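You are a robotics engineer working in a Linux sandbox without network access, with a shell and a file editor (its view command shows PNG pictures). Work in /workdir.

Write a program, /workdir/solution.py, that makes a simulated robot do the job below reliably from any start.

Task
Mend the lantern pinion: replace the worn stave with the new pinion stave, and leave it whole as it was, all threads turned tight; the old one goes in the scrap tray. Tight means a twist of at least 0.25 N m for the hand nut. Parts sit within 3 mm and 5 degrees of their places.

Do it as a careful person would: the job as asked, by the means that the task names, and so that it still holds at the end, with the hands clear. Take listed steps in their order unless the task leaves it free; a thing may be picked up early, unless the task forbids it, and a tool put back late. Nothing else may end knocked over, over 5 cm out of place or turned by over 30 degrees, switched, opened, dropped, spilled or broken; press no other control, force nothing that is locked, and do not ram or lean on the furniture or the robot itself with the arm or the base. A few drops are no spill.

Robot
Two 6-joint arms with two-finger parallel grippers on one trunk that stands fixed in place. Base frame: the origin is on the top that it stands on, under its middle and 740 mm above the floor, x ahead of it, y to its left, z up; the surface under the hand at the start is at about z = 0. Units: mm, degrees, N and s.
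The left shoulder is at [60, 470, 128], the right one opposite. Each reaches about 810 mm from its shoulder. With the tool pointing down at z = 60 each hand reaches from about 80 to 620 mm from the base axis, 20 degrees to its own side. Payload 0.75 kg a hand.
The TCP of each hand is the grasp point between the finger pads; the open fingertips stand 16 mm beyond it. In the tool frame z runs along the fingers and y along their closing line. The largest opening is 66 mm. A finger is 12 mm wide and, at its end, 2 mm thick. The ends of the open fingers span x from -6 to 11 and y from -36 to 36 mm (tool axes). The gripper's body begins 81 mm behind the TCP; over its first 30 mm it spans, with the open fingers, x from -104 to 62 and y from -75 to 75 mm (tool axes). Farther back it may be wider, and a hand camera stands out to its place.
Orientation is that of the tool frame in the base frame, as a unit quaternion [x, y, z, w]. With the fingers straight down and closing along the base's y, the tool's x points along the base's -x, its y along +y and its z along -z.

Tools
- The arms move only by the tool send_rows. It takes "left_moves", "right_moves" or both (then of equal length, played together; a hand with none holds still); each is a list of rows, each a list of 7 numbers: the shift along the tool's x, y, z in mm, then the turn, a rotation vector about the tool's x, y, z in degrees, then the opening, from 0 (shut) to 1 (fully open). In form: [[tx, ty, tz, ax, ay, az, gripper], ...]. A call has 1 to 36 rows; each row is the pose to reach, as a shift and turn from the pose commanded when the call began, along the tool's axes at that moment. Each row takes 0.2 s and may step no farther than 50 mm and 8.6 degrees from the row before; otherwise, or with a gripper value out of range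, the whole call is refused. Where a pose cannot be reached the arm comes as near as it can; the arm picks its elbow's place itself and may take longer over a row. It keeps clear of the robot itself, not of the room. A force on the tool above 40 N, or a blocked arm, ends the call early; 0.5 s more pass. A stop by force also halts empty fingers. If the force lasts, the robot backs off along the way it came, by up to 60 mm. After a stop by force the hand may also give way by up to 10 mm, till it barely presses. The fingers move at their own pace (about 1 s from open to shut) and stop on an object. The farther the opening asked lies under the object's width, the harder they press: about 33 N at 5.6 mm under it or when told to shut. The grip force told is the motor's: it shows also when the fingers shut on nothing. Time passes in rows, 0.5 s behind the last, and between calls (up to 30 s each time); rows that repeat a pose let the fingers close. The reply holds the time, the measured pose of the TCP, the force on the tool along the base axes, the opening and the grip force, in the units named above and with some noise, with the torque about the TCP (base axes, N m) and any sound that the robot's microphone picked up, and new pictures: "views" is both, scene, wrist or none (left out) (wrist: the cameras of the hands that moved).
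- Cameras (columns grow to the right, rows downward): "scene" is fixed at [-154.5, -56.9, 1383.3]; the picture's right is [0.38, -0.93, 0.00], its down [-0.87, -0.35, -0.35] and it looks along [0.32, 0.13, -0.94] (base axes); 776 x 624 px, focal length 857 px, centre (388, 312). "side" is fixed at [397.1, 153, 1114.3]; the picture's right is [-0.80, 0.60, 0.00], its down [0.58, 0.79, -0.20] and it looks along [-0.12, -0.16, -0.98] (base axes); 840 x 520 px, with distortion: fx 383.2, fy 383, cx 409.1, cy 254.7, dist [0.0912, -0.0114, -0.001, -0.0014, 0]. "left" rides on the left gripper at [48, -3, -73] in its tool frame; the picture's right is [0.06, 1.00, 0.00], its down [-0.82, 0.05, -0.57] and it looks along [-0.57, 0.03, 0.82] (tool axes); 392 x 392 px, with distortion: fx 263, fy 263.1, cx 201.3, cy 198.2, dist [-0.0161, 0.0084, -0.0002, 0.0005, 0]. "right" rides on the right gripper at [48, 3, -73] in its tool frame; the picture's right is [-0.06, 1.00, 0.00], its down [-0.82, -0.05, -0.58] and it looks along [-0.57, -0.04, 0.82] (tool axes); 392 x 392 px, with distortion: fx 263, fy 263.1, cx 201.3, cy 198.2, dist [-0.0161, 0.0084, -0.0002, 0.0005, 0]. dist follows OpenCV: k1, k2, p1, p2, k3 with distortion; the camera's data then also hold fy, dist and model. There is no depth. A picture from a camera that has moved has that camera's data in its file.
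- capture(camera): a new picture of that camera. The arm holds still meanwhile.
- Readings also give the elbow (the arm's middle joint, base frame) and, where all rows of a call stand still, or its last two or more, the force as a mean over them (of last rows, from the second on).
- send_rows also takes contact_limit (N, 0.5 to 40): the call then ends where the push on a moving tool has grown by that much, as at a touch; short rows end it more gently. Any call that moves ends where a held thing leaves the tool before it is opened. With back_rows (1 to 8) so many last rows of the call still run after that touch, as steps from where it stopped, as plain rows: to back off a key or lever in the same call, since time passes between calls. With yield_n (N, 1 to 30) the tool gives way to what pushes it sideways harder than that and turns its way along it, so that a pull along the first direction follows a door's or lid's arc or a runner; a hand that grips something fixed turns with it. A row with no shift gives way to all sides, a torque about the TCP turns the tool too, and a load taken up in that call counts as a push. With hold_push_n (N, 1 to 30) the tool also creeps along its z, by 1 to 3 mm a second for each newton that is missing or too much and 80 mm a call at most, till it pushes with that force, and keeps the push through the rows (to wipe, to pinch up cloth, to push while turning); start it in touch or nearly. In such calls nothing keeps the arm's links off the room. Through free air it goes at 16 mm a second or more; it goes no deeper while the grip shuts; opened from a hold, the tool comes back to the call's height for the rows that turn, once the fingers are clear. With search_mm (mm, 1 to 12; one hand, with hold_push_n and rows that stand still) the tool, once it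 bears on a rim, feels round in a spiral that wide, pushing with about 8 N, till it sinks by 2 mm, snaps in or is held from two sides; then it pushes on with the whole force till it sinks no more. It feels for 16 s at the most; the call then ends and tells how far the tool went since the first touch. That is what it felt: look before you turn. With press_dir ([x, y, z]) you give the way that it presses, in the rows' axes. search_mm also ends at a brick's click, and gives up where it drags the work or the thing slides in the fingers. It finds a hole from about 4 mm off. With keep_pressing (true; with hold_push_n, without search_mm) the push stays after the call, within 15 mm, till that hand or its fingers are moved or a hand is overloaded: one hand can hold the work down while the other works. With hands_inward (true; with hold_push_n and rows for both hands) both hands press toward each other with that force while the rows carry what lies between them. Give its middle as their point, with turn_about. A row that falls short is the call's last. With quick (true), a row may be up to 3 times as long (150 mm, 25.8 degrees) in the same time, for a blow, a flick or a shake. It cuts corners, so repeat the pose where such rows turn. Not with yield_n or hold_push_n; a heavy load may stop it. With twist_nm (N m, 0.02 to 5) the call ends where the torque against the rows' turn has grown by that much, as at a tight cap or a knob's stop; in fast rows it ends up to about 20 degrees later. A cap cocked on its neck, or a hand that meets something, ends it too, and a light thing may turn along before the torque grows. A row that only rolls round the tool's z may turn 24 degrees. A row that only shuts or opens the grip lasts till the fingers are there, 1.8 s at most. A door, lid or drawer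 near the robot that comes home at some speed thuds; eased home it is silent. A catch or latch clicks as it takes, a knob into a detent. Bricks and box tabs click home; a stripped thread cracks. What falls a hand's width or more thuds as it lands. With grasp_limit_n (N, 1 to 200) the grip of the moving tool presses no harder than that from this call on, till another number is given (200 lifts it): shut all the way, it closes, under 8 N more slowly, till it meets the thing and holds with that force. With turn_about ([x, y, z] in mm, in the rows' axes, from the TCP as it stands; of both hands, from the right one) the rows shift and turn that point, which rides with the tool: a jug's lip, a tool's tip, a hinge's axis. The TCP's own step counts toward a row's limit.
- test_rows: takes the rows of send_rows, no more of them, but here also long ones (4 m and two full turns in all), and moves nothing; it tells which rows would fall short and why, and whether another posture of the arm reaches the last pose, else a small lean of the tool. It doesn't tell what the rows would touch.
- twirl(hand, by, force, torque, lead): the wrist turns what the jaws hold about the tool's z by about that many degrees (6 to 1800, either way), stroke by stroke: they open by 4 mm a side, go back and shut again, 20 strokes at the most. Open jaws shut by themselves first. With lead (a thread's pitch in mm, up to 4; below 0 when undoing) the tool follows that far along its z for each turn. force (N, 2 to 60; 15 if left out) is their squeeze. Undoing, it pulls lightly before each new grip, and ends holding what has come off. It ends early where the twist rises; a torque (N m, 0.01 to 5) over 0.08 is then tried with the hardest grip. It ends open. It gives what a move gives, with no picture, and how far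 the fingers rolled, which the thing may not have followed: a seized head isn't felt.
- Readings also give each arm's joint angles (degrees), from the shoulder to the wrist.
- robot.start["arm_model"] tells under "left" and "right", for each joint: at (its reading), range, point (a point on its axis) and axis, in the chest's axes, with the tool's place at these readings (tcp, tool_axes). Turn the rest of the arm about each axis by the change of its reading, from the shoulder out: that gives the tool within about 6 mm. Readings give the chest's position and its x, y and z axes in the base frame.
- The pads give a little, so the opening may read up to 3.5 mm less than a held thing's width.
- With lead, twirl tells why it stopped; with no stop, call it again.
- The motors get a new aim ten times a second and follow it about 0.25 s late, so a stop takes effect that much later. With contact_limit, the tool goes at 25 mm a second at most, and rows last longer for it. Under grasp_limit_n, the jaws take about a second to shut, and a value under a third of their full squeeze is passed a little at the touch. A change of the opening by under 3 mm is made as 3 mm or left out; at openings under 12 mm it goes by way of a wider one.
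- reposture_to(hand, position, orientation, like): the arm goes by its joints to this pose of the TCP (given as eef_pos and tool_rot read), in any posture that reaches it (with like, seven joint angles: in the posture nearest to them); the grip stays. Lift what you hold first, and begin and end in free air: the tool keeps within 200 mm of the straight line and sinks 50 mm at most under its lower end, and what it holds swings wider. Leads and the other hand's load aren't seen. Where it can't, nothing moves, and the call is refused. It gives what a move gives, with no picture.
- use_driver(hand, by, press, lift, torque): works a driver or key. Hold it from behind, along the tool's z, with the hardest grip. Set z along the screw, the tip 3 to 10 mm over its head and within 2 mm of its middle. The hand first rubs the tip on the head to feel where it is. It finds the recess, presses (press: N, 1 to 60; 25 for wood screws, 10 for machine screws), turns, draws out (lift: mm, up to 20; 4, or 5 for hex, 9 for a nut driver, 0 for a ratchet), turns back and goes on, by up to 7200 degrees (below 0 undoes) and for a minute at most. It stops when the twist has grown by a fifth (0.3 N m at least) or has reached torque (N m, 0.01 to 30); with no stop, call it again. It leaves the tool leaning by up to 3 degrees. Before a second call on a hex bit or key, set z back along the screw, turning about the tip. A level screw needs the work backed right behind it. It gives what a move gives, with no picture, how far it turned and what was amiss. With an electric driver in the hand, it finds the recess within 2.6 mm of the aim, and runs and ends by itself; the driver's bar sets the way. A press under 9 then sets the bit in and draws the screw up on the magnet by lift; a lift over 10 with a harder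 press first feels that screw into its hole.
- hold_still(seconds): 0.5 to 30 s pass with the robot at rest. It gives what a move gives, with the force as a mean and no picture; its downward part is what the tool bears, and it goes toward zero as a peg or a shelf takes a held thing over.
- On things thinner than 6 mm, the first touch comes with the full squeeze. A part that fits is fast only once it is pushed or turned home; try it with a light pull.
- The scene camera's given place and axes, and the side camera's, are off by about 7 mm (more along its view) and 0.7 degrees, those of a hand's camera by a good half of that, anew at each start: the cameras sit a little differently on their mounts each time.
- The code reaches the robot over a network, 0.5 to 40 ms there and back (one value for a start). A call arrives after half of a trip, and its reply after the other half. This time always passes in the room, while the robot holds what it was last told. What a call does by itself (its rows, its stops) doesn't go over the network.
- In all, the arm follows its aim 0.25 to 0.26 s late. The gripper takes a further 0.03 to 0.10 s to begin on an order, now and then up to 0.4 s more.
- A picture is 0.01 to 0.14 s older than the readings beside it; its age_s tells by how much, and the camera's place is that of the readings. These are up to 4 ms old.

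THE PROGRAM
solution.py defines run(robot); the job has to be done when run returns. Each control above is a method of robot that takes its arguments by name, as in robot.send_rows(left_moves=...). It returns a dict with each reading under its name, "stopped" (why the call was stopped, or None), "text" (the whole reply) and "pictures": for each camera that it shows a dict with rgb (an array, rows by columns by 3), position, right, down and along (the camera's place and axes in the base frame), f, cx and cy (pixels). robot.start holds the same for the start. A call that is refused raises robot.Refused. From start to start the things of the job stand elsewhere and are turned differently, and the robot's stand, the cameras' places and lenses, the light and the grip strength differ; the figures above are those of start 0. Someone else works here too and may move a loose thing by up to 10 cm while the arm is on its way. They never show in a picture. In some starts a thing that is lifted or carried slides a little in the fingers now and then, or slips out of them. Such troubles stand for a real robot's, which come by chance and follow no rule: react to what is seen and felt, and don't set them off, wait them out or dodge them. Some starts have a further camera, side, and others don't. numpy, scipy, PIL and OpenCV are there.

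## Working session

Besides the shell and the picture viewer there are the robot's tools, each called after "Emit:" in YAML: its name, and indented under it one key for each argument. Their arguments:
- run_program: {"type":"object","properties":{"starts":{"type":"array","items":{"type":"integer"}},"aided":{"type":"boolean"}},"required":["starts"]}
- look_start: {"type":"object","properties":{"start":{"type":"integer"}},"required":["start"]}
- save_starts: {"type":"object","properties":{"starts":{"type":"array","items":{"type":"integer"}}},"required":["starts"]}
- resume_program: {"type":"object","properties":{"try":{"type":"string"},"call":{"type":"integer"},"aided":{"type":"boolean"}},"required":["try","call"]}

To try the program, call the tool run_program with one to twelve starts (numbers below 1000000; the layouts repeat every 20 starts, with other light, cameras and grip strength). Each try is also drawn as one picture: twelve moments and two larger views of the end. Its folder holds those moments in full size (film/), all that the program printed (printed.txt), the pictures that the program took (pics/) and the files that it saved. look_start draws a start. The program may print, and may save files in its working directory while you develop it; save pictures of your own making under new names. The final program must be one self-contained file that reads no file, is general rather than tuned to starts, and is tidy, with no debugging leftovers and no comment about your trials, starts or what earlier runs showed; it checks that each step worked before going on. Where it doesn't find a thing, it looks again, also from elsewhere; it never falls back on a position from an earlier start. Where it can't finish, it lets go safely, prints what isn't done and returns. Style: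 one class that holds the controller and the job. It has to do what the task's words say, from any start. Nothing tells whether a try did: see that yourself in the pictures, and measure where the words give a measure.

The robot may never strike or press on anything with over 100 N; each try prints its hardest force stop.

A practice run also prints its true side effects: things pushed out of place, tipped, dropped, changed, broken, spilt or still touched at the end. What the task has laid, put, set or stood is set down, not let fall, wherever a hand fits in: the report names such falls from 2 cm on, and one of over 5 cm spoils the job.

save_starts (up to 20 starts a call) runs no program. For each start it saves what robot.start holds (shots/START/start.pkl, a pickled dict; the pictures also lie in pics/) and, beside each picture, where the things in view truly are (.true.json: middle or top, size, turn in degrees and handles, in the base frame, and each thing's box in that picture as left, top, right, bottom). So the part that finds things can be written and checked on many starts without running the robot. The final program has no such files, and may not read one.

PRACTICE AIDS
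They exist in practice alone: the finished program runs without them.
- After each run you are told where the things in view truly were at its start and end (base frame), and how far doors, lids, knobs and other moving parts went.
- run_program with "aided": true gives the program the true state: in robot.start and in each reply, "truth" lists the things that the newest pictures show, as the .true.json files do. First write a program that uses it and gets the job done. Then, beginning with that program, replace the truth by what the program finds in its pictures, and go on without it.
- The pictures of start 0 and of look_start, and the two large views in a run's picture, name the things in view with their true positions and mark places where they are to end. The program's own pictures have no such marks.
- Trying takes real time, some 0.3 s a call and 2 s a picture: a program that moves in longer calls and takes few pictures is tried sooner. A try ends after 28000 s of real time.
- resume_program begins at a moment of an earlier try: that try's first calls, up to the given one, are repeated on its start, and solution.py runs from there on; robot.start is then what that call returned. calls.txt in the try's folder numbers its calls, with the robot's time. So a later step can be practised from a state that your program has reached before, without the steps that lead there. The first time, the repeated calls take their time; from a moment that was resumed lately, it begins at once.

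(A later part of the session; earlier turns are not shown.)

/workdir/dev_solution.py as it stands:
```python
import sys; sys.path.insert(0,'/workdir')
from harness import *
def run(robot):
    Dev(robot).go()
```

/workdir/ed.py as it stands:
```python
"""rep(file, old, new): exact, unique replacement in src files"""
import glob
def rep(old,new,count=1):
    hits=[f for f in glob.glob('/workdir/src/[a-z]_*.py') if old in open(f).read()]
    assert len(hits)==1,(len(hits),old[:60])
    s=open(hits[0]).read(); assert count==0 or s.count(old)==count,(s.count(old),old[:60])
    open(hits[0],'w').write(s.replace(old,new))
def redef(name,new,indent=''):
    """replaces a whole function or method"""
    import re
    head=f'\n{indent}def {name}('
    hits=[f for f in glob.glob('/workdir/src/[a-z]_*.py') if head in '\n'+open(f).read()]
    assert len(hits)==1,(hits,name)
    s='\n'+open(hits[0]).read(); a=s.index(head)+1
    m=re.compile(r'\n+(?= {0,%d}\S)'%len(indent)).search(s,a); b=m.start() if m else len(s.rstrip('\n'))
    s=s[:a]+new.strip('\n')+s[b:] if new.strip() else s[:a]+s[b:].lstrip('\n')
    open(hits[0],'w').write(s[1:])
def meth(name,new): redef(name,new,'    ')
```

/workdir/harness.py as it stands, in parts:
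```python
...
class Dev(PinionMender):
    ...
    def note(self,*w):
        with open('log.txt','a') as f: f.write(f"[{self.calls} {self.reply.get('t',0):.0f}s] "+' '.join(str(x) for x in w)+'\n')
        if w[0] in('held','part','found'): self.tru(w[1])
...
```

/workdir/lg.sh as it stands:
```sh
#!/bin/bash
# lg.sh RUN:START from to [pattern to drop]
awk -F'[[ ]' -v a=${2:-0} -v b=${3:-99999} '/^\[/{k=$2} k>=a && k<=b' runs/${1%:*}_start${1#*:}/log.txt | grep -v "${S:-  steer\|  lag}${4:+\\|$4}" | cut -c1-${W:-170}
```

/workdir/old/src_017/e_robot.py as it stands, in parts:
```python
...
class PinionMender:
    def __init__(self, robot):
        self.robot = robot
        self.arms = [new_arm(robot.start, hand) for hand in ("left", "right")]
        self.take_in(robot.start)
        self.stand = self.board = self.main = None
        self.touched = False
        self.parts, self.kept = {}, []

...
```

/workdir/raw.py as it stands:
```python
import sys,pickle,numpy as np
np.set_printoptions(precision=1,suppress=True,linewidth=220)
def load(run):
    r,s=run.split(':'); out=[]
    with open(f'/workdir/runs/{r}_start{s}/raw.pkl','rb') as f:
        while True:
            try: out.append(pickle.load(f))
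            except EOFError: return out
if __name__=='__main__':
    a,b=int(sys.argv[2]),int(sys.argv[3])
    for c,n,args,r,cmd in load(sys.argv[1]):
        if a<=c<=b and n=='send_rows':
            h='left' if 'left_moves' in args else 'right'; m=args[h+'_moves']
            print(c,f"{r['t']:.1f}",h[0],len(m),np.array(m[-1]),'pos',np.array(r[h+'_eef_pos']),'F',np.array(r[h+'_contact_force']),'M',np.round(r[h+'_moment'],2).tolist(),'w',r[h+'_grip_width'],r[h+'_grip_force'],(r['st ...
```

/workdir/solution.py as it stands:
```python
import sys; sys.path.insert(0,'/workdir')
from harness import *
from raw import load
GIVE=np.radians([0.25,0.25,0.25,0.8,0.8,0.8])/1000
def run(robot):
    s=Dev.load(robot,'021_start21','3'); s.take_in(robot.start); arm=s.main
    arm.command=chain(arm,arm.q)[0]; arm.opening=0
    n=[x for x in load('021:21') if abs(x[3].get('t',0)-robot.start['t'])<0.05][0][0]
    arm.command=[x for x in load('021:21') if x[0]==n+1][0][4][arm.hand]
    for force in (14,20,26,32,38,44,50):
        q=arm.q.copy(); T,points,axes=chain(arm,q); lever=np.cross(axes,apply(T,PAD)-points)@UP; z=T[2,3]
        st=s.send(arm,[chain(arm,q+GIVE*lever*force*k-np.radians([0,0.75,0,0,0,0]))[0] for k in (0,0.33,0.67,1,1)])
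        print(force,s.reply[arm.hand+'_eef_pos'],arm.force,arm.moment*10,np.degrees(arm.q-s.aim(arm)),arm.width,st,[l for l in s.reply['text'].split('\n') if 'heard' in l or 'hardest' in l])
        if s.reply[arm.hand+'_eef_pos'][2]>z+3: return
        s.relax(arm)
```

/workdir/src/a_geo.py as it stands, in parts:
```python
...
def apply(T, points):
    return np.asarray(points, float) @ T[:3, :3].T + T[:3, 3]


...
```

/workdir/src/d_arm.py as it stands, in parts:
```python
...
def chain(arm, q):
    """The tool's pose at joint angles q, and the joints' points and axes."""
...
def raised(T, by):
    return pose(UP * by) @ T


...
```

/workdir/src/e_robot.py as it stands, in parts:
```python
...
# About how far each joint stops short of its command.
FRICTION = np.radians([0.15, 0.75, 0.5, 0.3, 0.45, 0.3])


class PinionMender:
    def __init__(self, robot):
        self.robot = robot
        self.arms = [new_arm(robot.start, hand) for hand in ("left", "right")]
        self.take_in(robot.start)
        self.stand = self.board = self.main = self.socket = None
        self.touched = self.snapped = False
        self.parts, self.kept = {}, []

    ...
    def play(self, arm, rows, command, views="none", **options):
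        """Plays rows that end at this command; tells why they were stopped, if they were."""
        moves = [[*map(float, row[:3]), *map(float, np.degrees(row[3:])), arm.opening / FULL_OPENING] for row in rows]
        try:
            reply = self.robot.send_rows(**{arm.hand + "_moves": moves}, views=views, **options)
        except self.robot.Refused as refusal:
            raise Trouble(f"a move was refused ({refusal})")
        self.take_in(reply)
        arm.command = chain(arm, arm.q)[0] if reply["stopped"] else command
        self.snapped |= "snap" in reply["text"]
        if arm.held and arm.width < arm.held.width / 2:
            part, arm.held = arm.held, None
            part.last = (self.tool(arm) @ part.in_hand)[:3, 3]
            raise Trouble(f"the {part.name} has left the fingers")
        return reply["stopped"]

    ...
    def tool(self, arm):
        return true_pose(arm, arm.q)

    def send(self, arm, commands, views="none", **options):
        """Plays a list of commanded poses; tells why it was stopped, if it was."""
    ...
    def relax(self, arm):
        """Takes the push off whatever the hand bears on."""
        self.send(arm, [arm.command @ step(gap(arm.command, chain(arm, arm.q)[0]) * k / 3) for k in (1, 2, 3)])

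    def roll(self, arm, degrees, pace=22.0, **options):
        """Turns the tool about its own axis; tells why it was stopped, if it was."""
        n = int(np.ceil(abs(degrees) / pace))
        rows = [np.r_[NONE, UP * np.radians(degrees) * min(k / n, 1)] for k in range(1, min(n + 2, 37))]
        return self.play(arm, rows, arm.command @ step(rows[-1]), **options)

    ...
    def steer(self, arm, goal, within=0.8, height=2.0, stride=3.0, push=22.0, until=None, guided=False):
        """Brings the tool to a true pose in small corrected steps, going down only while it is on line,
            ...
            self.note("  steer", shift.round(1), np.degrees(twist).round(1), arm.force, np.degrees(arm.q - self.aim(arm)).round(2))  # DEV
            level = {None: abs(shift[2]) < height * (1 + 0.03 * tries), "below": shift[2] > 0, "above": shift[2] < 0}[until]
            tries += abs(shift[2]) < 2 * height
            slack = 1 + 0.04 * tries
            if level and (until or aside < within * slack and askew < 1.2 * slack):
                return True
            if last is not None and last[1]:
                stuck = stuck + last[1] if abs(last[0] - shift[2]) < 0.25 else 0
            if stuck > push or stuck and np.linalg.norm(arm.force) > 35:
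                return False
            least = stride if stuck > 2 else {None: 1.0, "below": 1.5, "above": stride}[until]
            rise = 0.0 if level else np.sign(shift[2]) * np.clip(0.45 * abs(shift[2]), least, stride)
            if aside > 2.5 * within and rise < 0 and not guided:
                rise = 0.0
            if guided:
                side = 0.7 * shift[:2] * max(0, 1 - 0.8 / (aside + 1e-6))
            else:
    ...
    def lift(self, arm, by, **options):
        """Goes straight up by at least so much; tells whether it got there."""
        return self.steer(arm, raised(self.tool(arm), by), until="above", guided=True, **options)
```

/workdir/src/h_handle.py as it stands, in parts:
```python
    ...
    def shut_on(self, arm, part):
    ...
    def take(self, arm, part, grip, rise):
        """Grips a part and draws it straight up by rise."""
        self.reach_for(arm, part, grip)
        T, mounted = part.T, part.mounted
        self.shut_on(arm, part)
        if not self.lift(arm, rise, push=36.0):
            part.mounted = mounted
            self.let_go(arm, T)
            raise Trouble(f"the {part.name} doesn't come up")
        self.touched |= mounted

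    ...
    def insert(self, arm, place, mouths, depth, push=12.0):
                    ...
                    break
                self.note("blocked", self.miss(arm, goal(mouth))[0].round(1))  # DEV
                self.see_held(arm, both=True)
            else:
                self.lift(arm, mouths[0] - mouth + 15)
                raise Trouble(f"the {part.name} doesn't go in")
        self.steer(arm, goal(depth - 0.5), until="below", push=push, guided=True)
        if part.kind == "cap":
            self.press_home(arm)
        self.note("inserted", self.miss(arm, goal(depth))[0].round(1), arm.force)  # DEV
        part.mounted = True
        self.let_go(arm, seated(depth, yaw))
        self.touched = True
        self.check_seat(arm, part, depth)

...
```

```bash
cd /workdir && cp dev_solution.py solution.py && python3 - <<'E'
from ed import *
rep('''FRICTION = np.radians([0.15, 0.75, 0.5, 0.3, 0.45, 0.3])
''','''FRICTION = np.radians([0.15, 0.75, 0.5, 0.3, 0.45, 0.3])
# About how far each joint sags under the arm's weight, and how far it gives for each N mm of load.
SAG = np.radians([0, 0.75, 0, 0, 0, 0])
GIVE = np.radians([0.25, 0.25, 0.25, 0.8, 0.8, 0.8]) / 1000
''')
rep('''        self.snapped |= "snap" in reply["text"]
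''','')
rep('''        self.touched = self.snapped = False
''','''        self.touched = False
''')
rep('''    def roll(self, arm''','''    def strain(self, arm, force):
        """With a hand that is held fast, pulls straight up with about this force, or pushes if it is below 0."""
        self.relax(arm)
        T, points, axes = chain(arm, arm.q)
        load = force * np.cross(axes, apply(T, PAD) - points) @ UP
        self.send(arm, [chain(arm, arm.q - SAG + GIVE * load * share)[0] for share in (0, 0.33, 0.67, 1, 1)])
        self.note("strain", force, self.tool(arm)[:3, 3].round(1), arm.force)  # DEV

    def roll(self, arm''')
rep('''stuck and np.linalg.norm(arm.force) > 35:''','''stuck and abs(arm.force[2]) > 25:''')
meth('press_home','''    def pull_off(self, arm):
        """Pulls at a push fit, harder and harder, till it comes."""
        height = self.tool(arm)[2, 3]
        for force in (11, 16, 21, 25, 29, 33):
            self.strain(arm, force)
            if "pop" in self.reply["text"] or self.tool(arm)[2, 3] > height + 5:
                return

    def press_home(self, arm):
        """Pushes on a push fit, harder and harder; tells whether it snaps home."""
        for force in (12, 17, 22, 27, 32, 37, 42):
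            if self.snapped:
                break
            self.strain(arm, -force)
        return self.snapped
''')
rep('''        self.touched = False
        self.parts''','''        self.touched = self.snapped = False
        self.parts''')
rep('''        arm.command = chain(arm, arm.q)[0] if reply["stopped"] else command
''','''        arm.command = chain(arm, arm.q)[0] if reply["stopped"] else command
        self.snapped = "snap" in reply["text"] or self.snapped and "pop" not in reply["text"]
''')
rep('''        self.shut_on(arm, part)
        if not self.lift(arm, rise, push=36.0):''','''        goal = raised(self.tool(arm), rise)
        self.shut_on(arm, part)
        if mounted and part.kind == "cap":
            self.pull_off(arm)
        if not self.steer(arm, goal, until="above", guided=True, push=36.0):''')
rep('''        """Pushes on a push fit, harder and harder; tells whether it snaps home."""
        for force in (12, 17, 22, 27, 32, 37, 42):
            if self.snapped:
                break
            self.strain(arm, -force)
        return self.snapped
''','''        """Pushes on a push fit, harder and harder, till it snaps home."""
        for force in (12, 17, 22, 27, 32, 37, 42):
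            if not self.snapped:
                self.strain(arm, -force)
''')
E
grep -n "snapped" src/*.py
```

```text
src/e_robot.py:22:        self.touched = self.snapped = False
src/e_robot.py:54:        self.snapped = "snap" in reply["text"] or self.snapped and "pop" not in reply["text"]
src/h_handle.py:124:            if not self.snapped:
src/i_job.py:219:        self.snapped = False
src/i_job.py:221:        if part.kind == "cap" and not self.snapped:
src/i_job.py:223:            raise Trouble("the thread cap hasn't snapped on")
```

Emit:
run_program:
  starts: [29,28,33,39,30,21,34,25]
  aided: true

```text
start 29: the program ran to its end; ended at 1219 s after 1020 calls; force stops 1, the hardest at 40 N; side effects: none; picture: runs/026_start29/film.png
truly, at the start (base frame, mm): pinion stave middle [300.0, -245.0, 55.0], turned -90.0 degrees; pinion stave middle [290.0, -81.0, 104.0], turned -90.0 degrees; pinion stave middle [326.0, -61.0, 104.0], turned -90.0 degrees; pinion stave middle [326.0, -20.0, 104.0], turned -90.0 degrees; pinion stave middle [290.0, 1.0, 104.0], turned -90.0 degrees; pinion stave middle [254.0, -20.0, 104.0], turned -90.0 degrees; top disc middle [290.0, -40.0, 151.0], turned -90.0 degrees; thick washer middle [290.0, -40.0, 172.0], turned -90.0 degrees; hand nut middle [290.0, -40.0, 185.0], turned -90.0 degrees; thread cap middle [290.0, -40.0, 206.0], turned -90.0 degrees; worn stave middle [254.0, -61.0, 104.0], turned -90.0 degrees; scrap tray top [260.0, 230.0, 16.0], turned -90.0 degrees; pinion stand middle [290.0, -40.0, 109.0], turned -90.0 degrees; pinion repair board middle [345.0, -40.0, 12.0], turned -90.0 degrees; scrap tray middle [260.0, 230.0, 28.0], turned -90.0 degrees
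truly, at the end (base frame, mm): pinion stave middle [253.0, -62.0, 104.0], turned -74.0 degrees; pinion stave middle [289.0, -82.0, 104.0], turned -90.0 degrees; pinion stave middle [324.0, -62.0, 104.0], turned -90.0 degrees; pinion stave middle [324.0, -21.0, 104.0], turned -90.0 degrees; pinion stave middle [289.0, 0.0, 104.0], turned -90.0 degrees; pinion stave middle [253.0, -21.0, 104.0], turned -90.0 degrees; top disc middle [288.0, -41.0, 151.0], turned -90.0 degrees; thick washer middle [289.0, -42.0, 172.0], turned -100.0 degrees; hand nut middle [289.0, -41.0, 185.0], turned 156.0 degrees; thread cap middle [289.0, -41.0, 206.0], turned -99.0 degrees; worn stave middle [259.0, 228.0, 25.0], turned 0.0 degrees; scrap tray top [260.0, 230.0, 16.0], turned -90.0 degrees; scrap tray middle [260.0, 230.0, 28.0], turned -90.0 degrees
Trouble: the worn stave isn't where it was.
  at call 368
The pinion is mended.

start 28: the program ran to its end; ended at 1399 s after 658 calls; force stops 2, the hardest at 40 N; side effects: none; picture: runs/026_start28/film.png
truly, at the start (base frame, mm): pinion stave middle [300.0, -245.0, 55.0], turned -90.0 degrees; pinion stave middle [290.0, -81.0, 104.0], turned -90.0 degrees; pinion stave middle [326.0, -61.0, 104.0], turned -90.0 degrees; pinion stave middle [326.0, -20.0, 104.0], turned -90.0 degrees; pinion stave middle [290.0, 1.0, 104.0], turned -90.0 degrees; pinion stave middle [254.0, -20.0, 104.0], turned -90.0 degrees; top disc middle [290.0, -40.0, 151.0], turned -90.0 degrees; thick washer middle [290.0, -40.0, 172.0], turned -90.0 degrees; hand nut middle [290.0, -40.0, 185.0], turned -90.0 degrees; thread cap middle [290.0, -40.0, 206.0], turned -90.0 degrees; worn stave middle [254.0, -61.0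, 104.0], turned -90.0 degrees; scrap tray top [260.0, 230.0, 16.0], turned -90.0 degrees; scrap tray middle [260.0, 230.0, 28.0], turned -90.0 degrees
truly, at the end (base frame, mm): pinion stave middle [311.0, -242.0, 57.0], turned -89.0 degrees; pinion stave middle [290.0, -82.0, 104.0], turned -90.0 degrees; pinion stave middle [325.0, -61.0, 104.0], turned -90.0 degrees; pinion stave middle [325.0, -20.0, 104.0], turned -90.0 degrees; pinion stave middle [290.0, 0.0, 104.0], turned -90.0 degrees; pinion stave middle [254.0, -20.0, 104.0], turned -90.0 degrees; top disc middle [442.0, -79.0, 29.0], turned -112.0 degrees; thick washer middle [469.0, -330.0, 16.0], turned -138.0 degrees; hand nut middle [443.0, -219.0, 21.0], turned 151.0 degrees; thread cap middle [226.0, -181.0, 22.0], turned -97.0 degrees; worn stave middle [254.0, -61.0, 104.0], turned -90.0 degrees; scrap tray top [260.0, 230.0, 16.0], turned -90.0 degrees; scrap tray middle [260.0, 230.0, 28.0], turned -90.0 degrees; pinion leaflet middle [642.0, 242.0, 133.0], turned -88.0 degrees
Trouble: something is in the way of the top disc.
  at call 362
No view from there, as the left hand finds no room.
No view from there, as the left hand finds no room.
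No view from there, as the left hand finds no room.
Trouble: the washer is nowhere to be seen.
  at call 427
No view from there, as the left hand finds no room.
No view from there, as the left hand finds no room.
Trouble: the washer is nowhere to be seen.
  at call 482
No view from there, as the left hand finds no room.
No view from there, as the right hand was stopped on its way (stopped in row 4 (right hand): the force on the tool passed its limit at 40 N (the readings are from after the stop); the commanded pose is now the measured one).
No view from there, as the left hand finds no room.
Trouble: the washer is nowhere to be seen.
  at call 529
No view from there, as the left hand finds no room.
No view from there, as the right hand was stopped on its way (stopped in row 4 (right hand): the force on the tool passed its limit at 40 N (the readings are from after the stop); the commanded pose is now the measured one).
No view from there, as the left hand finds no room.
No view from there, as the left hand finds no room.
No view from there, as the right hand finds no room.
Trouble: the washer is nowhere to be seen.
  at call 579
No view from there, as the left hand finds no room.
No view from there, as the right hand finds no free way.
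No view from there, as the left hand finds no room.
No view from there, as the right hand finds no free way.
Trouble: the washer is nowhere to be seen.
  at call 626
Stopped, as the washer is nowhere to be seen. Not done: taking off the top disc; finding the worn stave; scrapping the worn stave; putting in the new stave; putting in the top disc; putting in the washer; putting in the hand nut; tightening the hand nut; putting on the thread cap.

start 33: the program ran to its end; ended at 1244 s after 1062 calls; force stops 1, the hardest at 40 N; side effects: none; picture: runs/026_start33/film.png
truly, at the start (base frame, mm): pinion stave middle [300.0, -145.0, 55.0], turned -90.0 degrees; pinion stave middle [290.0, 19.0, 104.0], turned -90.0 degrees; pinion stave middle [326.0, 39.0, 104.0], turned -90.0 degrees; pinion stave middle [326.0, 80.0, 104.0], turned -90.0 degrees; pinion stave middle [290.0, 101.0, 104.0], turned -90.0 degrees; pinion stave middle [254.0, 80.0, 104.0], turned -90.0 degrees; top disc middle [290.0, 60.0, 151.0], turned -90.0 degrees; thick washer middle [290.0, 60.0, 172.0], turned -90.0 degrees; hand nut middle [290.0, 60.0, 185.0], turned -90.0 degrees; thread cap middle [290.0, 60.0, 206.0], turned -90.0 degrees; worn stave middle [254.0, 39.0, 104.0], turned -90.0 degrees; scrap tray top [260.0, 330.0, 16.0], turned -90.0 degrees; scrap tray middle [260.0, 330.0, 28.0], turned -90.0 degrees; pinion stand middle [290.0, 60.0, 109.0], turned -90.0 degrees; pinion repair board middle [345.0, 60.0, 12.0], turned -90.0 degrees
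truly, at the end (base frame, mm): pinion stave middle [255.0, 40.0, 104.0], turned -76.0 degrees; pinion stave middle [290.0, 19.0, 104.0], turned -90.0 degrees; pinion stave middle [325.0, 40.0, 104.0], turned -90.0 degrees; pinion stave middle [325.0, 81.0, 104.0], turned -90.0 degrees; pinion stave middle [290.0, 101.0, 104.0], turned -90.0 degrees; pinion stave middle [254.0, 81.0, 104.0], turned -90.0 degrees; top disc middle [290.0, 60.0, 151.0], turned -89.0 degrees; thick washer middle [290.0, 59.0, 172.0], turned -79.0 degrees; hand nut middle [290.0, 60.0, 185.0], turned 143.0 degrees; thread cap middle [290.0, 60.0, 206.0], turned -81.0 degrees; worn stave middle [259.0, 330.0, 25.0], turned 178.0 degrees; scrap tray top [260.0, 330.0, 16.0], turned -90.0 degrees; scrap tray middle [260.0, 330.0, 28.0], turned -90.0 degrees; pinion leaflet middle [635.0, 332.0, 133.0], turned -90.0 degrees
The pinion is mended.

start 39: the program ran to its end; ended at 1199 s after 1036 calls; force stops 0; side effects: none; picture: runs/026_start39/film.png
truly, at the start (base frame, mm): pinion stave middle [300.0, -195.0, 55.0], turned -90.0 degrees; pinion stave middle [290.0, -31.0, 104.0], turned -90.0 degrees; pinion stave middle [326.0, -11.0, 104.0], turned -90.0 degrees; pinion stave middle [326.0, 30.0, 104.0], turned -90.0 degrees; pinion stave middle [290.0, 51.0, 104.0], turned -90.0 degrees; pinion stave middle [254.0, 30.0, 104.0], turned -90.0 degrees; top disc middle [290.0, 10.0, 151.0], turned -90.0 degrees; thick washer middle [290.0, 10.0, 172.0], turned -90.0 degrees; hand nut middle [290.0, 10.0, 185.0], turned -90.0 degrees; thread cap middle [290.0, 10.0, 206.0], turned -90.0 degrees; worn stave middle [254.0, -11.0, 104.0], turned -90.0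 degrees; scrap tray top [260.0, 280.0, 16.0], turned -90.0 degrees; scrap tray middle [260.0, 280.0, 28.0], turned -90.0 degrees; pinion stand middle [290.0, 10.0, 109.0], turned -90.0 degrees; pinion repair board middle [345.0, 10.0, 12.0], turned -90.0 degrees; pinion leaflet middle [635.0, 284.0, 133.0], turned -90.0 degrees
truly, at the end (base frame, mm): pinion stave middle [254.0, -10.0, 104.0], turned -76.0 degrees; pinion stave middle [290.0, -31.0, 104.0], turned -90.0 degrees; pinion stave middle [325.0, -11.0, 104.0], turned -90.0 degrees; pinion stave middle [325.0, 31.0, 104.0], turned -90.0 degrees; pinion stave middle [290.0, 51.0, 104.0], turned -90.0 degrees; pinion stave middle [254.0, 31.0, 104.0], turned -90.0 degrees; top disc middle [290.0, 10.0, 151.0], turned -90.0 degrees; thick washer middle [289.0, 11.0, 172.0], turned -85.0 degrees; hand nut middle [290.0, 10.0, 185.0], turned 159.0 degrees; thread cap middle [290.0, 10.0, 206.0], turned -91.0 degrees; worn stave middle [265.0, 280.0, 24.0], turned 179.0 degrees; scrap tray top [260.0, 280.0, 16.0], turned -90.0 degrees; scrap tray middle [260.0, 280.0, 28.0], turned -90.0 degrees; pinion leaflet middle [635.0, 284.0, 133.0], turned -90.0 degrees
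Trouble: the washer has left the fingers.
  at call 248
The pinion is mended.

start 30: the program ran to its end; ended at 1169 s after 997 calls; force stops 1, the hardest at 40 N; side effects: none; picture: runs/026_start30/film.png
truly, at the start (base frame, mm): pinion stave middle [300.0, -295.0, 55.0], turned -90.0 degrees; pinion stave middle [290.0, -131.0, 104.0], turned -90.0 degrees; pinion stave middle [326.0, -110.0, 104.0], turned -90.0 degrees; pinion stave middle [326.0, -69.0, 104.0], turned -90.0 degrees; pinion stave middle [290.0, -49.0, 104.0], turned -90.0 degrees; pinion stave middle [255.0, -69.0, 104.0], turned -90.0 degrees; top disc middle [290.0, -90.0, 151.0], turned -90.0 degrees; thick washer middle [290.0, -90.0, 172.0], turned -90.0 degrees; hand nut middle [290.0, -90.0, 185.0], turned -90.0 degrees; thread cap middle [290.0, -90.0, 206.0], turned -90.0 degrees; worn stave middle [255.0, -110.0, 104.0], turned -90.0 degrees; scrap tray top [260.0, 180.0, 16.0], turned -90.0 degrees; pinion stand middle [290.0, -90.0, 109.0], turned -90.0 degrees; pinion repair board middle [345.0, -90.0, 12.0], turned -90.0 degrees; scrap tray middle [260.0, 180.0, 28.0], turned -90.0 degrees
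truly, at the end (base frame, mm): pinion stave middle [254.0, -111.0, 104.0], turned -73.0 degrees; pinion stave middle [289.0, -131.0, 104.0], turned -90.0 degrees; pinion stave middle [325.0, -111.0, 104.0], turned -90.0 degrees; pinion stave middle [325.0, -69.0, 104.0], turned -90.0 degrees; pinion stave middle [289.0, -49.0, 104.0], turned -90.0 degrees; pinion stave middle [254.0, -70.0, 104.0], turned -90.0 degrees; top disc middle [289.0, -90.0, 151.0], turned -90.0 degrees; thick washer middle [290.0, -90.0, 172.0], turned -100.0 degrees; hand nut middle [290.0, -90.0, 185.0], turned 147.0 degrees; thread cap middle [290.0, -90.0, 206.0], turned -99.0 degrees; worn stave middle [255.0, 182.0, 25.0], turned -15.0 degrees; scrap tray top [260.0, 180.0, 16.0], turned -90.0 degrees; scrap tray middle [260.0, 180.0, 28.0], turned -90.0 degrees
The pinion is mended.

start 21: the program ran to its end; ended at 1190 s after 1016 calls; force stops 1, the hardest at 40 N; side effects: none; picture: runs/026_start21/film.png
truly, at the start (base frame, mm): pinion stave middle [300.0, -245.0, 55.0], turned -90.0 degrees; pinion stave middle [290.0, -81.0, 104.0], turned -90.0 degrees; pinion stave middle [326.0, -61.0, 104.0], turned -90.0 degrees; pinion stave middle [326.0, -20.0, 104.0], turned -90.0 degrees; pinion stave middle [290.0, 1.0, 104.0], turned -90.0 degrees; pinion stave middle [254.0, -20.0, 104.0], turned -90.0 degrees; top disc middle [290.0, -40.0, 151.0], turned -90.0 degrees; thick washer middle [290.0, -40.0, 172.0], turned -90.0 degrees; hand nut middle [290.0, -40.0, 185.0], turned -90.0 degrees; thread cap middle [290.0, -40.0, 206.0], turned -90.0 degrees; worn stave middle [254.0, -61.0, 104.0], turned -90.0 degrees; scrap tray top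 [260.0, 230.0, 16.0], turned -90.0 degrees; pinion stand middle [290.0, -40.0, 109.0], turned -90.0 degrees; pinion repair board middle [345.0, -40.0, 12.0], turned -90.0 degrees; scrap tray middle [260.0, 230.0, 28.0], turned -90.0 degrees
truly, at the end (base frame, mm): pinion stave middle [254.0, -60.0, 104.0], turned -73.0 degrees; pinion stave middle [290.0, -81.0, 104.0], turned -90.0 degrees; pinion stave middle [326.0, -60.0, 104.0], turned -90.0 degrees; pinion stave middle [325.0, -19.0, 104.0], turned -90.0 degrees; pinion stave middle [290.0, 1.0, 104.0], turned -90.0 degrees; pinion stave middle [254.0, -19.0, 104.0], turned -90.0 degrees; top disc middle [290.0, -40.0, 151.0], turned -90.0 degrees; thick washer middle [290.0, -40.0, 172.0], turned -100.0 degrees; hand nut middle [290.0, -40.0, 185.0], turned 147.0 degrees; thread cap middle [290.0, -40.0, 206.0], turned -89.0 degrees; worn stave middle [258.0, 233.0, 25.0], turned 179.0 degrees; scrap tray top [260.0, 230.0, 16.0], turned -90.0 degrees; scrap tray middle [260.0, 230.0, 28.0], turned -90.0 degrees
The pinion is mended.

start 34: the program ran to its end; ended at 1132 s after 962 calls; force stops 0; side effects: none; picture: runs/026_start34/film.png
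truly, at the start (base frame, mm): pinion stave middle [300.0, -295.0, 55.0], turned -90.0 degrees; pinion stave middle [290.0, -131.0, 104.0], turned -90.0 degrees; pinion stave middle [326.0, -111.0, 104.0], turned -90.0 degrees; pinion stave middle [326.0, -70.0, 104.0], turned -90.0 degrees; pinion stave middle [290.0, -49.0, 104.0], turned -90.0 degrees; pinion stave middle [254.0, -70.0, 104.0], turned -90.0 degrees; top disc middle [290.0, -90.0, 151.0], turned -90.0 degrees; thick washer middle [290.0, -90.0, 172.0], turned -90.0 degrees; hand nut middle [290.0, -90.0, 185.0], turned -90.0 degrees; thread cap middle [290.0, -90.0, 206.0], turned -90.0 degrees; worn stave middle [254.0, -111.0, 104.0], turned -90.0 degrees; scrap tray top [260.0, 180.0, 16.0], turned -90.0 degrees; pinion stand middle [290.0, -90.0, 109.0], turned -90.0 degrees; pinion repair board middle [345.0, -90.0, 12.0], turned -90.0 degrees
truly, at the end (base frame, mm): pinion stave middle [255.0, -110.0, 104.0], turned -74.0 degrees; pinion stave middle [290.0, -131.0, 104.0], turned -90.0 degrees; pinion stave middle [325.0, -110.0, 104.0], turned -90.0 degrees; pinion stave middle [325.0, -69.0, 104.0], turned -90.0 degrees; pinion stave middle [290.0, -49.0, 104.0], turned -90.0 degrees; pinion stave middle [254.0, -69.0, 104.0], turned -90.0 degrees; top disc middle [290.0, -89.0, 151.0], turned -90.0 degrees; thick washer middle [290.0, -89.0, 172.0], turned -99.0 degrees; hand nut middle [290.0, -90.0, 185.0], turned 148.0 degrees; thread cap middle [290.0, -90.0, 206.0], turned -99.0 degrees; worn stave middle [258.0, 181.0, 25.0], turned -14.0 degrees; scrap tray top [260.0, 180.0, 16.0], turned -90.0 degrees; scrap tray middle [260.0, 180.0, 28.0], turned -90.0 degrees
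truly, parts that move: yellow gift box front wall turns from 90 (shut) to 0 (open) degrees: -0 at the start, -0 to -0 on the way, -0 at the end
The pinion is mended.

start 25: the program ran to its end; ended at 1150 s after 983 calls; force stops 0; side effects: none; picture: runs/026_start25/film.png
truly, at the start (base frame, mm): pinion stave middle [300.0, -245.0, 55.0], turned -90.0 degrees; pinion stave middle [290.0, -81.0, 104.0], turned -90.0 degrees; pinion stave middle [326.0, -60.0, 104.0], turned -90.0 degrees; pinion stave middle [326.0, -19.0, 104.0], turned -90.0 degrees; pinion stave middle [290.0, 1.0, 104.0], turned -90.0 degrees; pinion stave middle [255.0, -19.0, 104.0], turned -90.0 degrees; top disc middle [290.0, -40.0, 151.0], turned -90.0 degrees; thick washer middle [290.0, -40.0, 172.0], turned -90.0 degrees; hand nut middle [290.0, -40.0, 185.0], turned -90.0 degrees; thread cap middle [290.0, -40.0, 206.0], turned -90.0 degrees; worn stave middle [255.0, -60.0, 104.0], turned -90.0 degrees; scrap tray top [260.0, 230.0, 16.0], turned -90.0 degrees; pinion stand middle [290.0, -40.0, 109.0], turned -90.0 degrees; pinion repair board middle [345.0, -40.0, 12.0], turned -90.0 degrees; scrap tray middle [260.0, 230.0, 28.0], turned -90.0 degrees
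truly, at the end (base frame, mm): pinion stave middle [254.0, -61.0, 104.0], turned -74.0 degrees; pinion stave middle [290.0, -82.0, 104.0], turned -90.0 degrees; pinion stave middle [325.0, -61.0, 104.0], turned -90.0 degrees; pinion stave middle [325.0, -20.0, 104.0], turned -90.0 degrees; pinion stave middle [289.0, 1.0, 104.0], turned -90.0 degrees; pinion stave middle [254.0, -20.0, 104.0], turned -90.0 degrees; top disc middle [290.0, -40.0, 151.0], turned -90.0 degrees; thick washer middle [289.0, -41.0, 172.0], turned -100.0 degrees; hand nut middle [290.0, -41.0, 185.0], turned 162.0 degrees; thread cap middle [290.0, -41.0, 206.0], turned -99.0 degrees; worn stave middle [260.0, 228.0, 25.0], turned 179.0 degrees; scrap tray top [260.0, 230.0, 16.0], turned -90.0 degrees; scrap tray middle [260.0, 230.0, 28.0], turned -90.0 degrees
The pinion is mended.
```

```bash
cd /workdir; ./lg.sh 026:28 270 430 "  look\|spy" | cut -c1-150 | head -120; grep -n "pinion stave \[3[01]" runs/026_start28/truth.txt | sed -E 's/^([0-9]+:\[[0-9]+\]).*(pinion stave \[3[01][^;]*).*/\1 \2/' | awk '{k=$2$3$4$5$6$7$8; if(k!=p)print; p=k}' | head
```

```text
[283 400s] look right 6 6 moved [0. 0. 0.] strain 2.6
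[283 400s] part washer 80 85 [-0.2 -0.   1.8] [ 0.2 -0.2  0. ] [ 469.3 -324.9   13.8]
      true [469.0, -330.0, 16.0] yaw -138.0 tilt 0
[283 400s] MARK 5 call 283
[283 400s] chosen right [288. -36. 170.] yaw 68 lean 14 cost room ease [ 0.3  8.  39.3]
[283 400s] route right [288. -36. 215.] [ 0  6 27  1] [0. 0. 0.] [ 8. 26.] 20
[285 408s] look right 218 236 moved [ 0.04  0.1  -0.07] strain 0.6
[285 408s] part top disc 161 177 [-0.  -0.1  0. ] [-0.1  0.1 -0. ] [287.8 -36.2 134. ]
      true [290.0, -40.0, 151.0] yaw -90.0 tilt 0
[291 412s] look right 201 234 moved [-0.12 -0.1   0.08] strain 0.4
[291 412s] part top disc 155 179 [-0.1 -0.1  0.1] [-0.   0.1  0. ] [287.7 -36.2 134.1]
      true [290.0, -40.0, 151.0] yaw -90.0 tilt 0
[334 446s] look right 16 17 moved [0. 0. 0.] strain 0.2
[334 446s] held top disc (125, 156) (126, 156) False [-0.  -0.1  0.1] [ 0.1 -0.  -0.3] at [287.8 -36.4 222.4] 0.8 0.9
      true [290.0, -41.0, 239.0] yaw -90.0 tilt 1
[334 446s] chosen right [ 442. -125.   49.] yaw 42 lean 14 cost room ease [ 1.3 12.  39.2]
[334 446s] route right [ 442. -125.   81.] [ 0  9 16  1] [0. 0. 0.] [35. 21.] 18
[336 455s] look right 4 4 moved [0. 0. 0.] strain 1.5
[336 455s] held top disc (138, 156) (138, 156) False [ 0.1  0.1 -0.1] [ 0.1 -0.1  0. ] at [ 440.  -126.5   38.2] 0.4 -25.2
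      true [441.0, -131.0, 54.0] yaw -116.0 tilt 0
[362 476s] TROUBLE something is in the way of the top disc
[362 476s] MARK t1 call 362
[362 476s] chosen left [185. -37. 214.] yaw -76 lean 15 cost room ease [ 1.  25.  45.2]
[362 476s] route left [185. -37. 214.] [0 1] [0.] [37. 40.] 1
[364 481s] look left 350 400 moved [0.7  0.58 0.1 ] strain 1.5
[364 481s] chosen left [ 173. -104.  153.] yaw -56 lean 15 cost room ease [ 7.3 25.  28.6]
[364 481s] route left [ 173. -104.  153.] [0 1] [0.] [40. 40.] 1
[366 492s] look left 234 256 moved [-0.07  0.01 -0.32] strain 1.2
[366 492s] found thread cap False [   0.     0.     1.   226.1 -178.8    9.5]
      true [226.0, -181.0, 22.0] yaw -97.0 tilt 0
[366 492s] route right [ 351. -470.  330.] [ 0  2 17  1] [0.  0.3 0. ] [19. 40.] 21
[367 502s] chosen left [419. -14. 198.] yaw -81 lean 30 cost room ease [ 5.  25.  33.1]
[367 502s] route left [419. -14. 198.] [ 0  2 19  1] [0. 0. 0.] [40. 40.] 24
[369 509s] look left 203 204 moved [-0.4   0.22 -0.51] strain 1.2
[369 509s] chosen left [410. -45. 161.] yaw -81 lean 30 cost room ease [13.  25.  29.7]
[369 509s] route left [410. -45. 161.] [0 1] [0.] [40. 38.] 1
[371 517s] look left 188 192 moved [-0.03  0.1  -0.11] strain 0.4
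[371 517s] found hand nut False [   0.     0.     1.   441.3 -213.1   11.6]
      true [443.0, -219.0, 21.0] yaw 151.0 tilt 0
[371 517s] chosen left [337. -85. 228.] yaw -63 lean 30 cost room ease [ 6. 25. 22.]
[371 517s] route left [337. -85. 228.] [0 1] [0.3] [40. 40.] 1
[373 521s] look left 158 180 moved [-0.28 -0.21 -0.01] strain 1.0
[373 521s] chosen right [ 384. -351.  245.] yaw 20 lean 0 cost room ease [ 0.  25.  32.6]
[373 521s] route right [ 384. -351.  245.] [0 1] [0.] [40. 40.] 1
[375 527s] look right 0 0 moved [0. 0. 0.] strain 0.0
[375 527s] chosen left [ 305. -116.  228.] yaw -67 lean 30 cost room ease [ 6.  25.   4.8]
[375 527s] route left [ 305. -116.  228.] [0 1] [0.] [40. 38.] 1
[377 531s] look left 173 191 moved [ 0.13 -0.07 -0.14] strain 0.5
[377 531s] chosen right [ 334. -386.  245.] yaw 16 lean 0 cost room ease [ 0.  25.  33.2]
[377 531s] route right [ 334. -386.  245.] [0 1] [0.] [40. 40.] 1
[379 535s] look right 0 0 moved [0. 0. 0.] strain 0.0
[379 535s] chosen right [ 253. -320.  143.] yaw 14 lean 0 cost room ease [ 1.2 25.  52.1]
[379 535s] route right [ 253. -320.  143.] [0 1] [0.] [40. 40.] 1
[381 540s] look right 46 46 moved [0.22 0.05 0.21] strain 0.7
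[381 540s] chosen left [324.   5. 253.] yaw -60 lean 15 cost room ease [ 3.  25.  29.3]
[381 540s] route left [324.   5. 253.] [0 1] [0.] [39. 35.] 1
[383 543s] look left 375 446 moved [-0.2   0.15 -0.37] strain 1.0
[383 543s] chosen right [ 307. -241.  214.] yaw 42 lean 15 cost room ease [ 1.  25.  55.4]
[383 543s] route right [ 307. -241.  214.] [0 1] [0.] [40. 36.] 1
[385 548s] look right 27 32 moved [0. 0. 0.] strain 0.8
[385 548s] chosen right [ 445. -223.  121.] yaw -35 lean 15 cost room ease [ 4.  25.  51.2]
[385 548s] route right [ 445. -223.  121.] [0 1] [0.] [35. 28.] 1
[387 554s] look right 6 13 moved [0. 0. 0.] strain 0.5
[387 554s] chosen left [ 200. -140.  199.] yaw -77 lean 30 cost room ease [ 4.  25.  28.6]
[387 554s] route left [ 200. -140.  199.] [ 0 16  1] [0. 0.] [29. 40.] 7
[389 559s] look left 160 176 moved [0.   0.13 0.51] strain 1.4
[389 559s] route right [ 351. -470.  330.] [0 9 1] [0. 0.] [27. 40.] 5
[390 565s] chosen right [ 179. -404.  245.] yaw 27 lean 0 cost room ease [ 0.  25.  24.7]
[390 565s] route right [ 179. -404.  245.] [0 1] [0.] [40. 28.] 1
[392 571s] look right 73 73 moved [-0.07 -0.29 -0.03] strain 1.1
[392 571s] chosen right [ 431. -337.  140.] yaw 20 lean 0 cost room ease [ 0.1 25.  50. ]
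[392 571s] route right [ 431. -337.  140.] [0 1] [0.] [27. 29.] 1
[394 577s] look right 8 10 moved [0. 0. 0.] strain 1.4
[394 577s] chosen left [209.  -8. 214.] yaw -72 lean 15 cost room ease [ 2.3 25.  47.7]
[394 577s] route left [209.  -8. 214.] [0 1] [0.] [40. 40.] 1
[396 581s] look left 513 556 moved [0.17 0.05 0.24] strain 0.6
[396 581s] chosen left [408. -61. 151.] yaw -81 lean 30 cost room ease [ 5.  25.  26.1]
[396 581s] route left [408. -61. 151.] [ 0 12  1] [0. 0.] [40. 30.] 23
[398 588s] look left 171 182 moved [-0.07  0.29 -0.03] strain 0.8
[398 588s] chosen right [ 209. -220.  245.] yaw 58 lean 0 cost room ease [ 0.  25.  33.3]
[398 588s] route right [ 209. -220.  245.] [ 0 29  1] [0. 0.] [25. 40.] 9
[400 595s] look right 292 352 moved [-0.2  -0.04 -0.39] strain 1.1
[400 595s] chosen left [354. 138. 245.] yaw -48 lean 0 cost room ease [ 0.  25.  25.4]
[400 595s] route left [354. 138. 245.] [0 1] [0.] [35. 40.] 1
[402 601s] look left 145 146 moved [-0.14  0.14  0.06] strain 1.0
[402 601s] chosen right [371. -97. 253.] yaw 77 lean 15 cost room ease [ 4.  25.  39.3]
[402 601s] route right [371. -97. 253.] [0 1] [0.] [40. 28.] 1
[404 607s] look right 54 68 moved [-0.04 -0.14  0.27] strain 0.9
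[404 607s] chosen right [ 253. -101.  300.] yaw 62 lean 15 cost room ease [ 1.  25.  37.3]
[404 607s] route right [ 253. -101.  300.] [0 1] [0.] [28. 40.] 1
[406 612s] look right 16 17 moved [0. 0. 0.] strain 0.6
[406 612s] chosen right [185.  64. 166.] yaw 30 lean 15 cost room ease [ 5.  25.  35.8]
[406 612s] route right [185.  64. 166.] [ 0 27  1] [0. 0.] [40. 29.] 5
[408 618s] look right 35 44 moved [0. 0. 0.] strain 1.2
[408 618s] chosen left [167. 245. 169.] yaw -64 lean 30 cost room ease [ 2.  25.  34.5]
[408 618s] route left [167. 245. 169.] [ 0  5 16  1] [0. 0. 0.] [32. 39.] 13
[410 625s] look left 304 376 moved [ 0.28 -0.04  0.49] strain 1.6
[410 625s] route right [ 351. -470.  330.] [ 0 11 16  1] [0. 0. 0.] [38. 40.] 31
[412 639s] chosen left [257.  31. 297.] yaw -66 lean 15 cost room ease [ 1. 25. 32.]
[412 639s] route left [257.  31. 297.] [0 1] [0.] [36. 40.] 1
[414 643s] look left 590 677 moved [ 0.12 -0.03 -0.08] strain 0.7
[414 643s] chosen right [130. -73. 169.] yaw 50 lean 30 cost room ease [ 7.  25.  36.7]
[414 643s] route right [130. -73. 169.] [ 0 28  1] [0. 0.] [40. 30.] 3
[417 654s] look right 47 60 moved [-0.51  0.42 -0.18] strain 1.7
[417 654s] chosen left [333. 330. 245.] yaw -26 lean 0 cost room ease [ 0.  25.  33.3]
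[417 654s] route left [333. 330. 245.] [0 1] [0.] [40. 40.] 1
[419 659s] look left 24 24 moved [0. 0. 0.] strain 2.2
[419 659s] chosen right [330. 121. 169.] yaw 65 lean 30 cost room ease [ 2.  25.  23.2]
[419 659s] route right [330. 121. 169.] [ 0 25  1] [0. 0.] [29. 31.] 5
[421 667s] look right 0 0 moved [0. 0. 0.] strain 0.0
[421 667s] chosen right [455.  16. 166.] yaw 76 lean 30 cost room ease [ 7.  25.  29.5]
[421 667s] route right [455.  16. 166.] [0 1] [0.1] [29. 40.] 1
[423 672s] look right 0 0 moved [0. 0. 0.] strain 0.0
[423 672s] chosen left [186. 350. 245.] yaw -42 lean 0 cost room ease [ 0.  25.  28.9]
[423 672s] route left [186. 350. 245.] [0 1] [0.] [40. 40.] 1
[425 676s] look left 170 191 moved [-0.21 -0.05  0.44] strain 1.9
[425 676s] chosen right [203. 107. 169.] yaw 76 lean 30 cost room ease [ 2. 25. 41.]
[425 676s] route right [203. 107. 169.] [ 0  7 14  1] [0. 0. 0.] [35. 40.] 15
[427 684s] look right 0 0 moved [0. 0. 0.] strain 0.0
[427 684s] TROUBLE the washer is nowhere to be seen
1:[2] pinion stave [300.0, -245.0, 55.0] -90.0 0
95:[460] pinion stave [313.0, -243.0, 55.0] -88.0 22
96:[462] pinion stave [314.0, -243.0, 55.0] -89.0 23
97:[464] pinion stave [311.0, -243.0, 57.0] -89.0 19
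175:[657] pinion stave [311.0, -242.0, 57.0] -89.0 18
```

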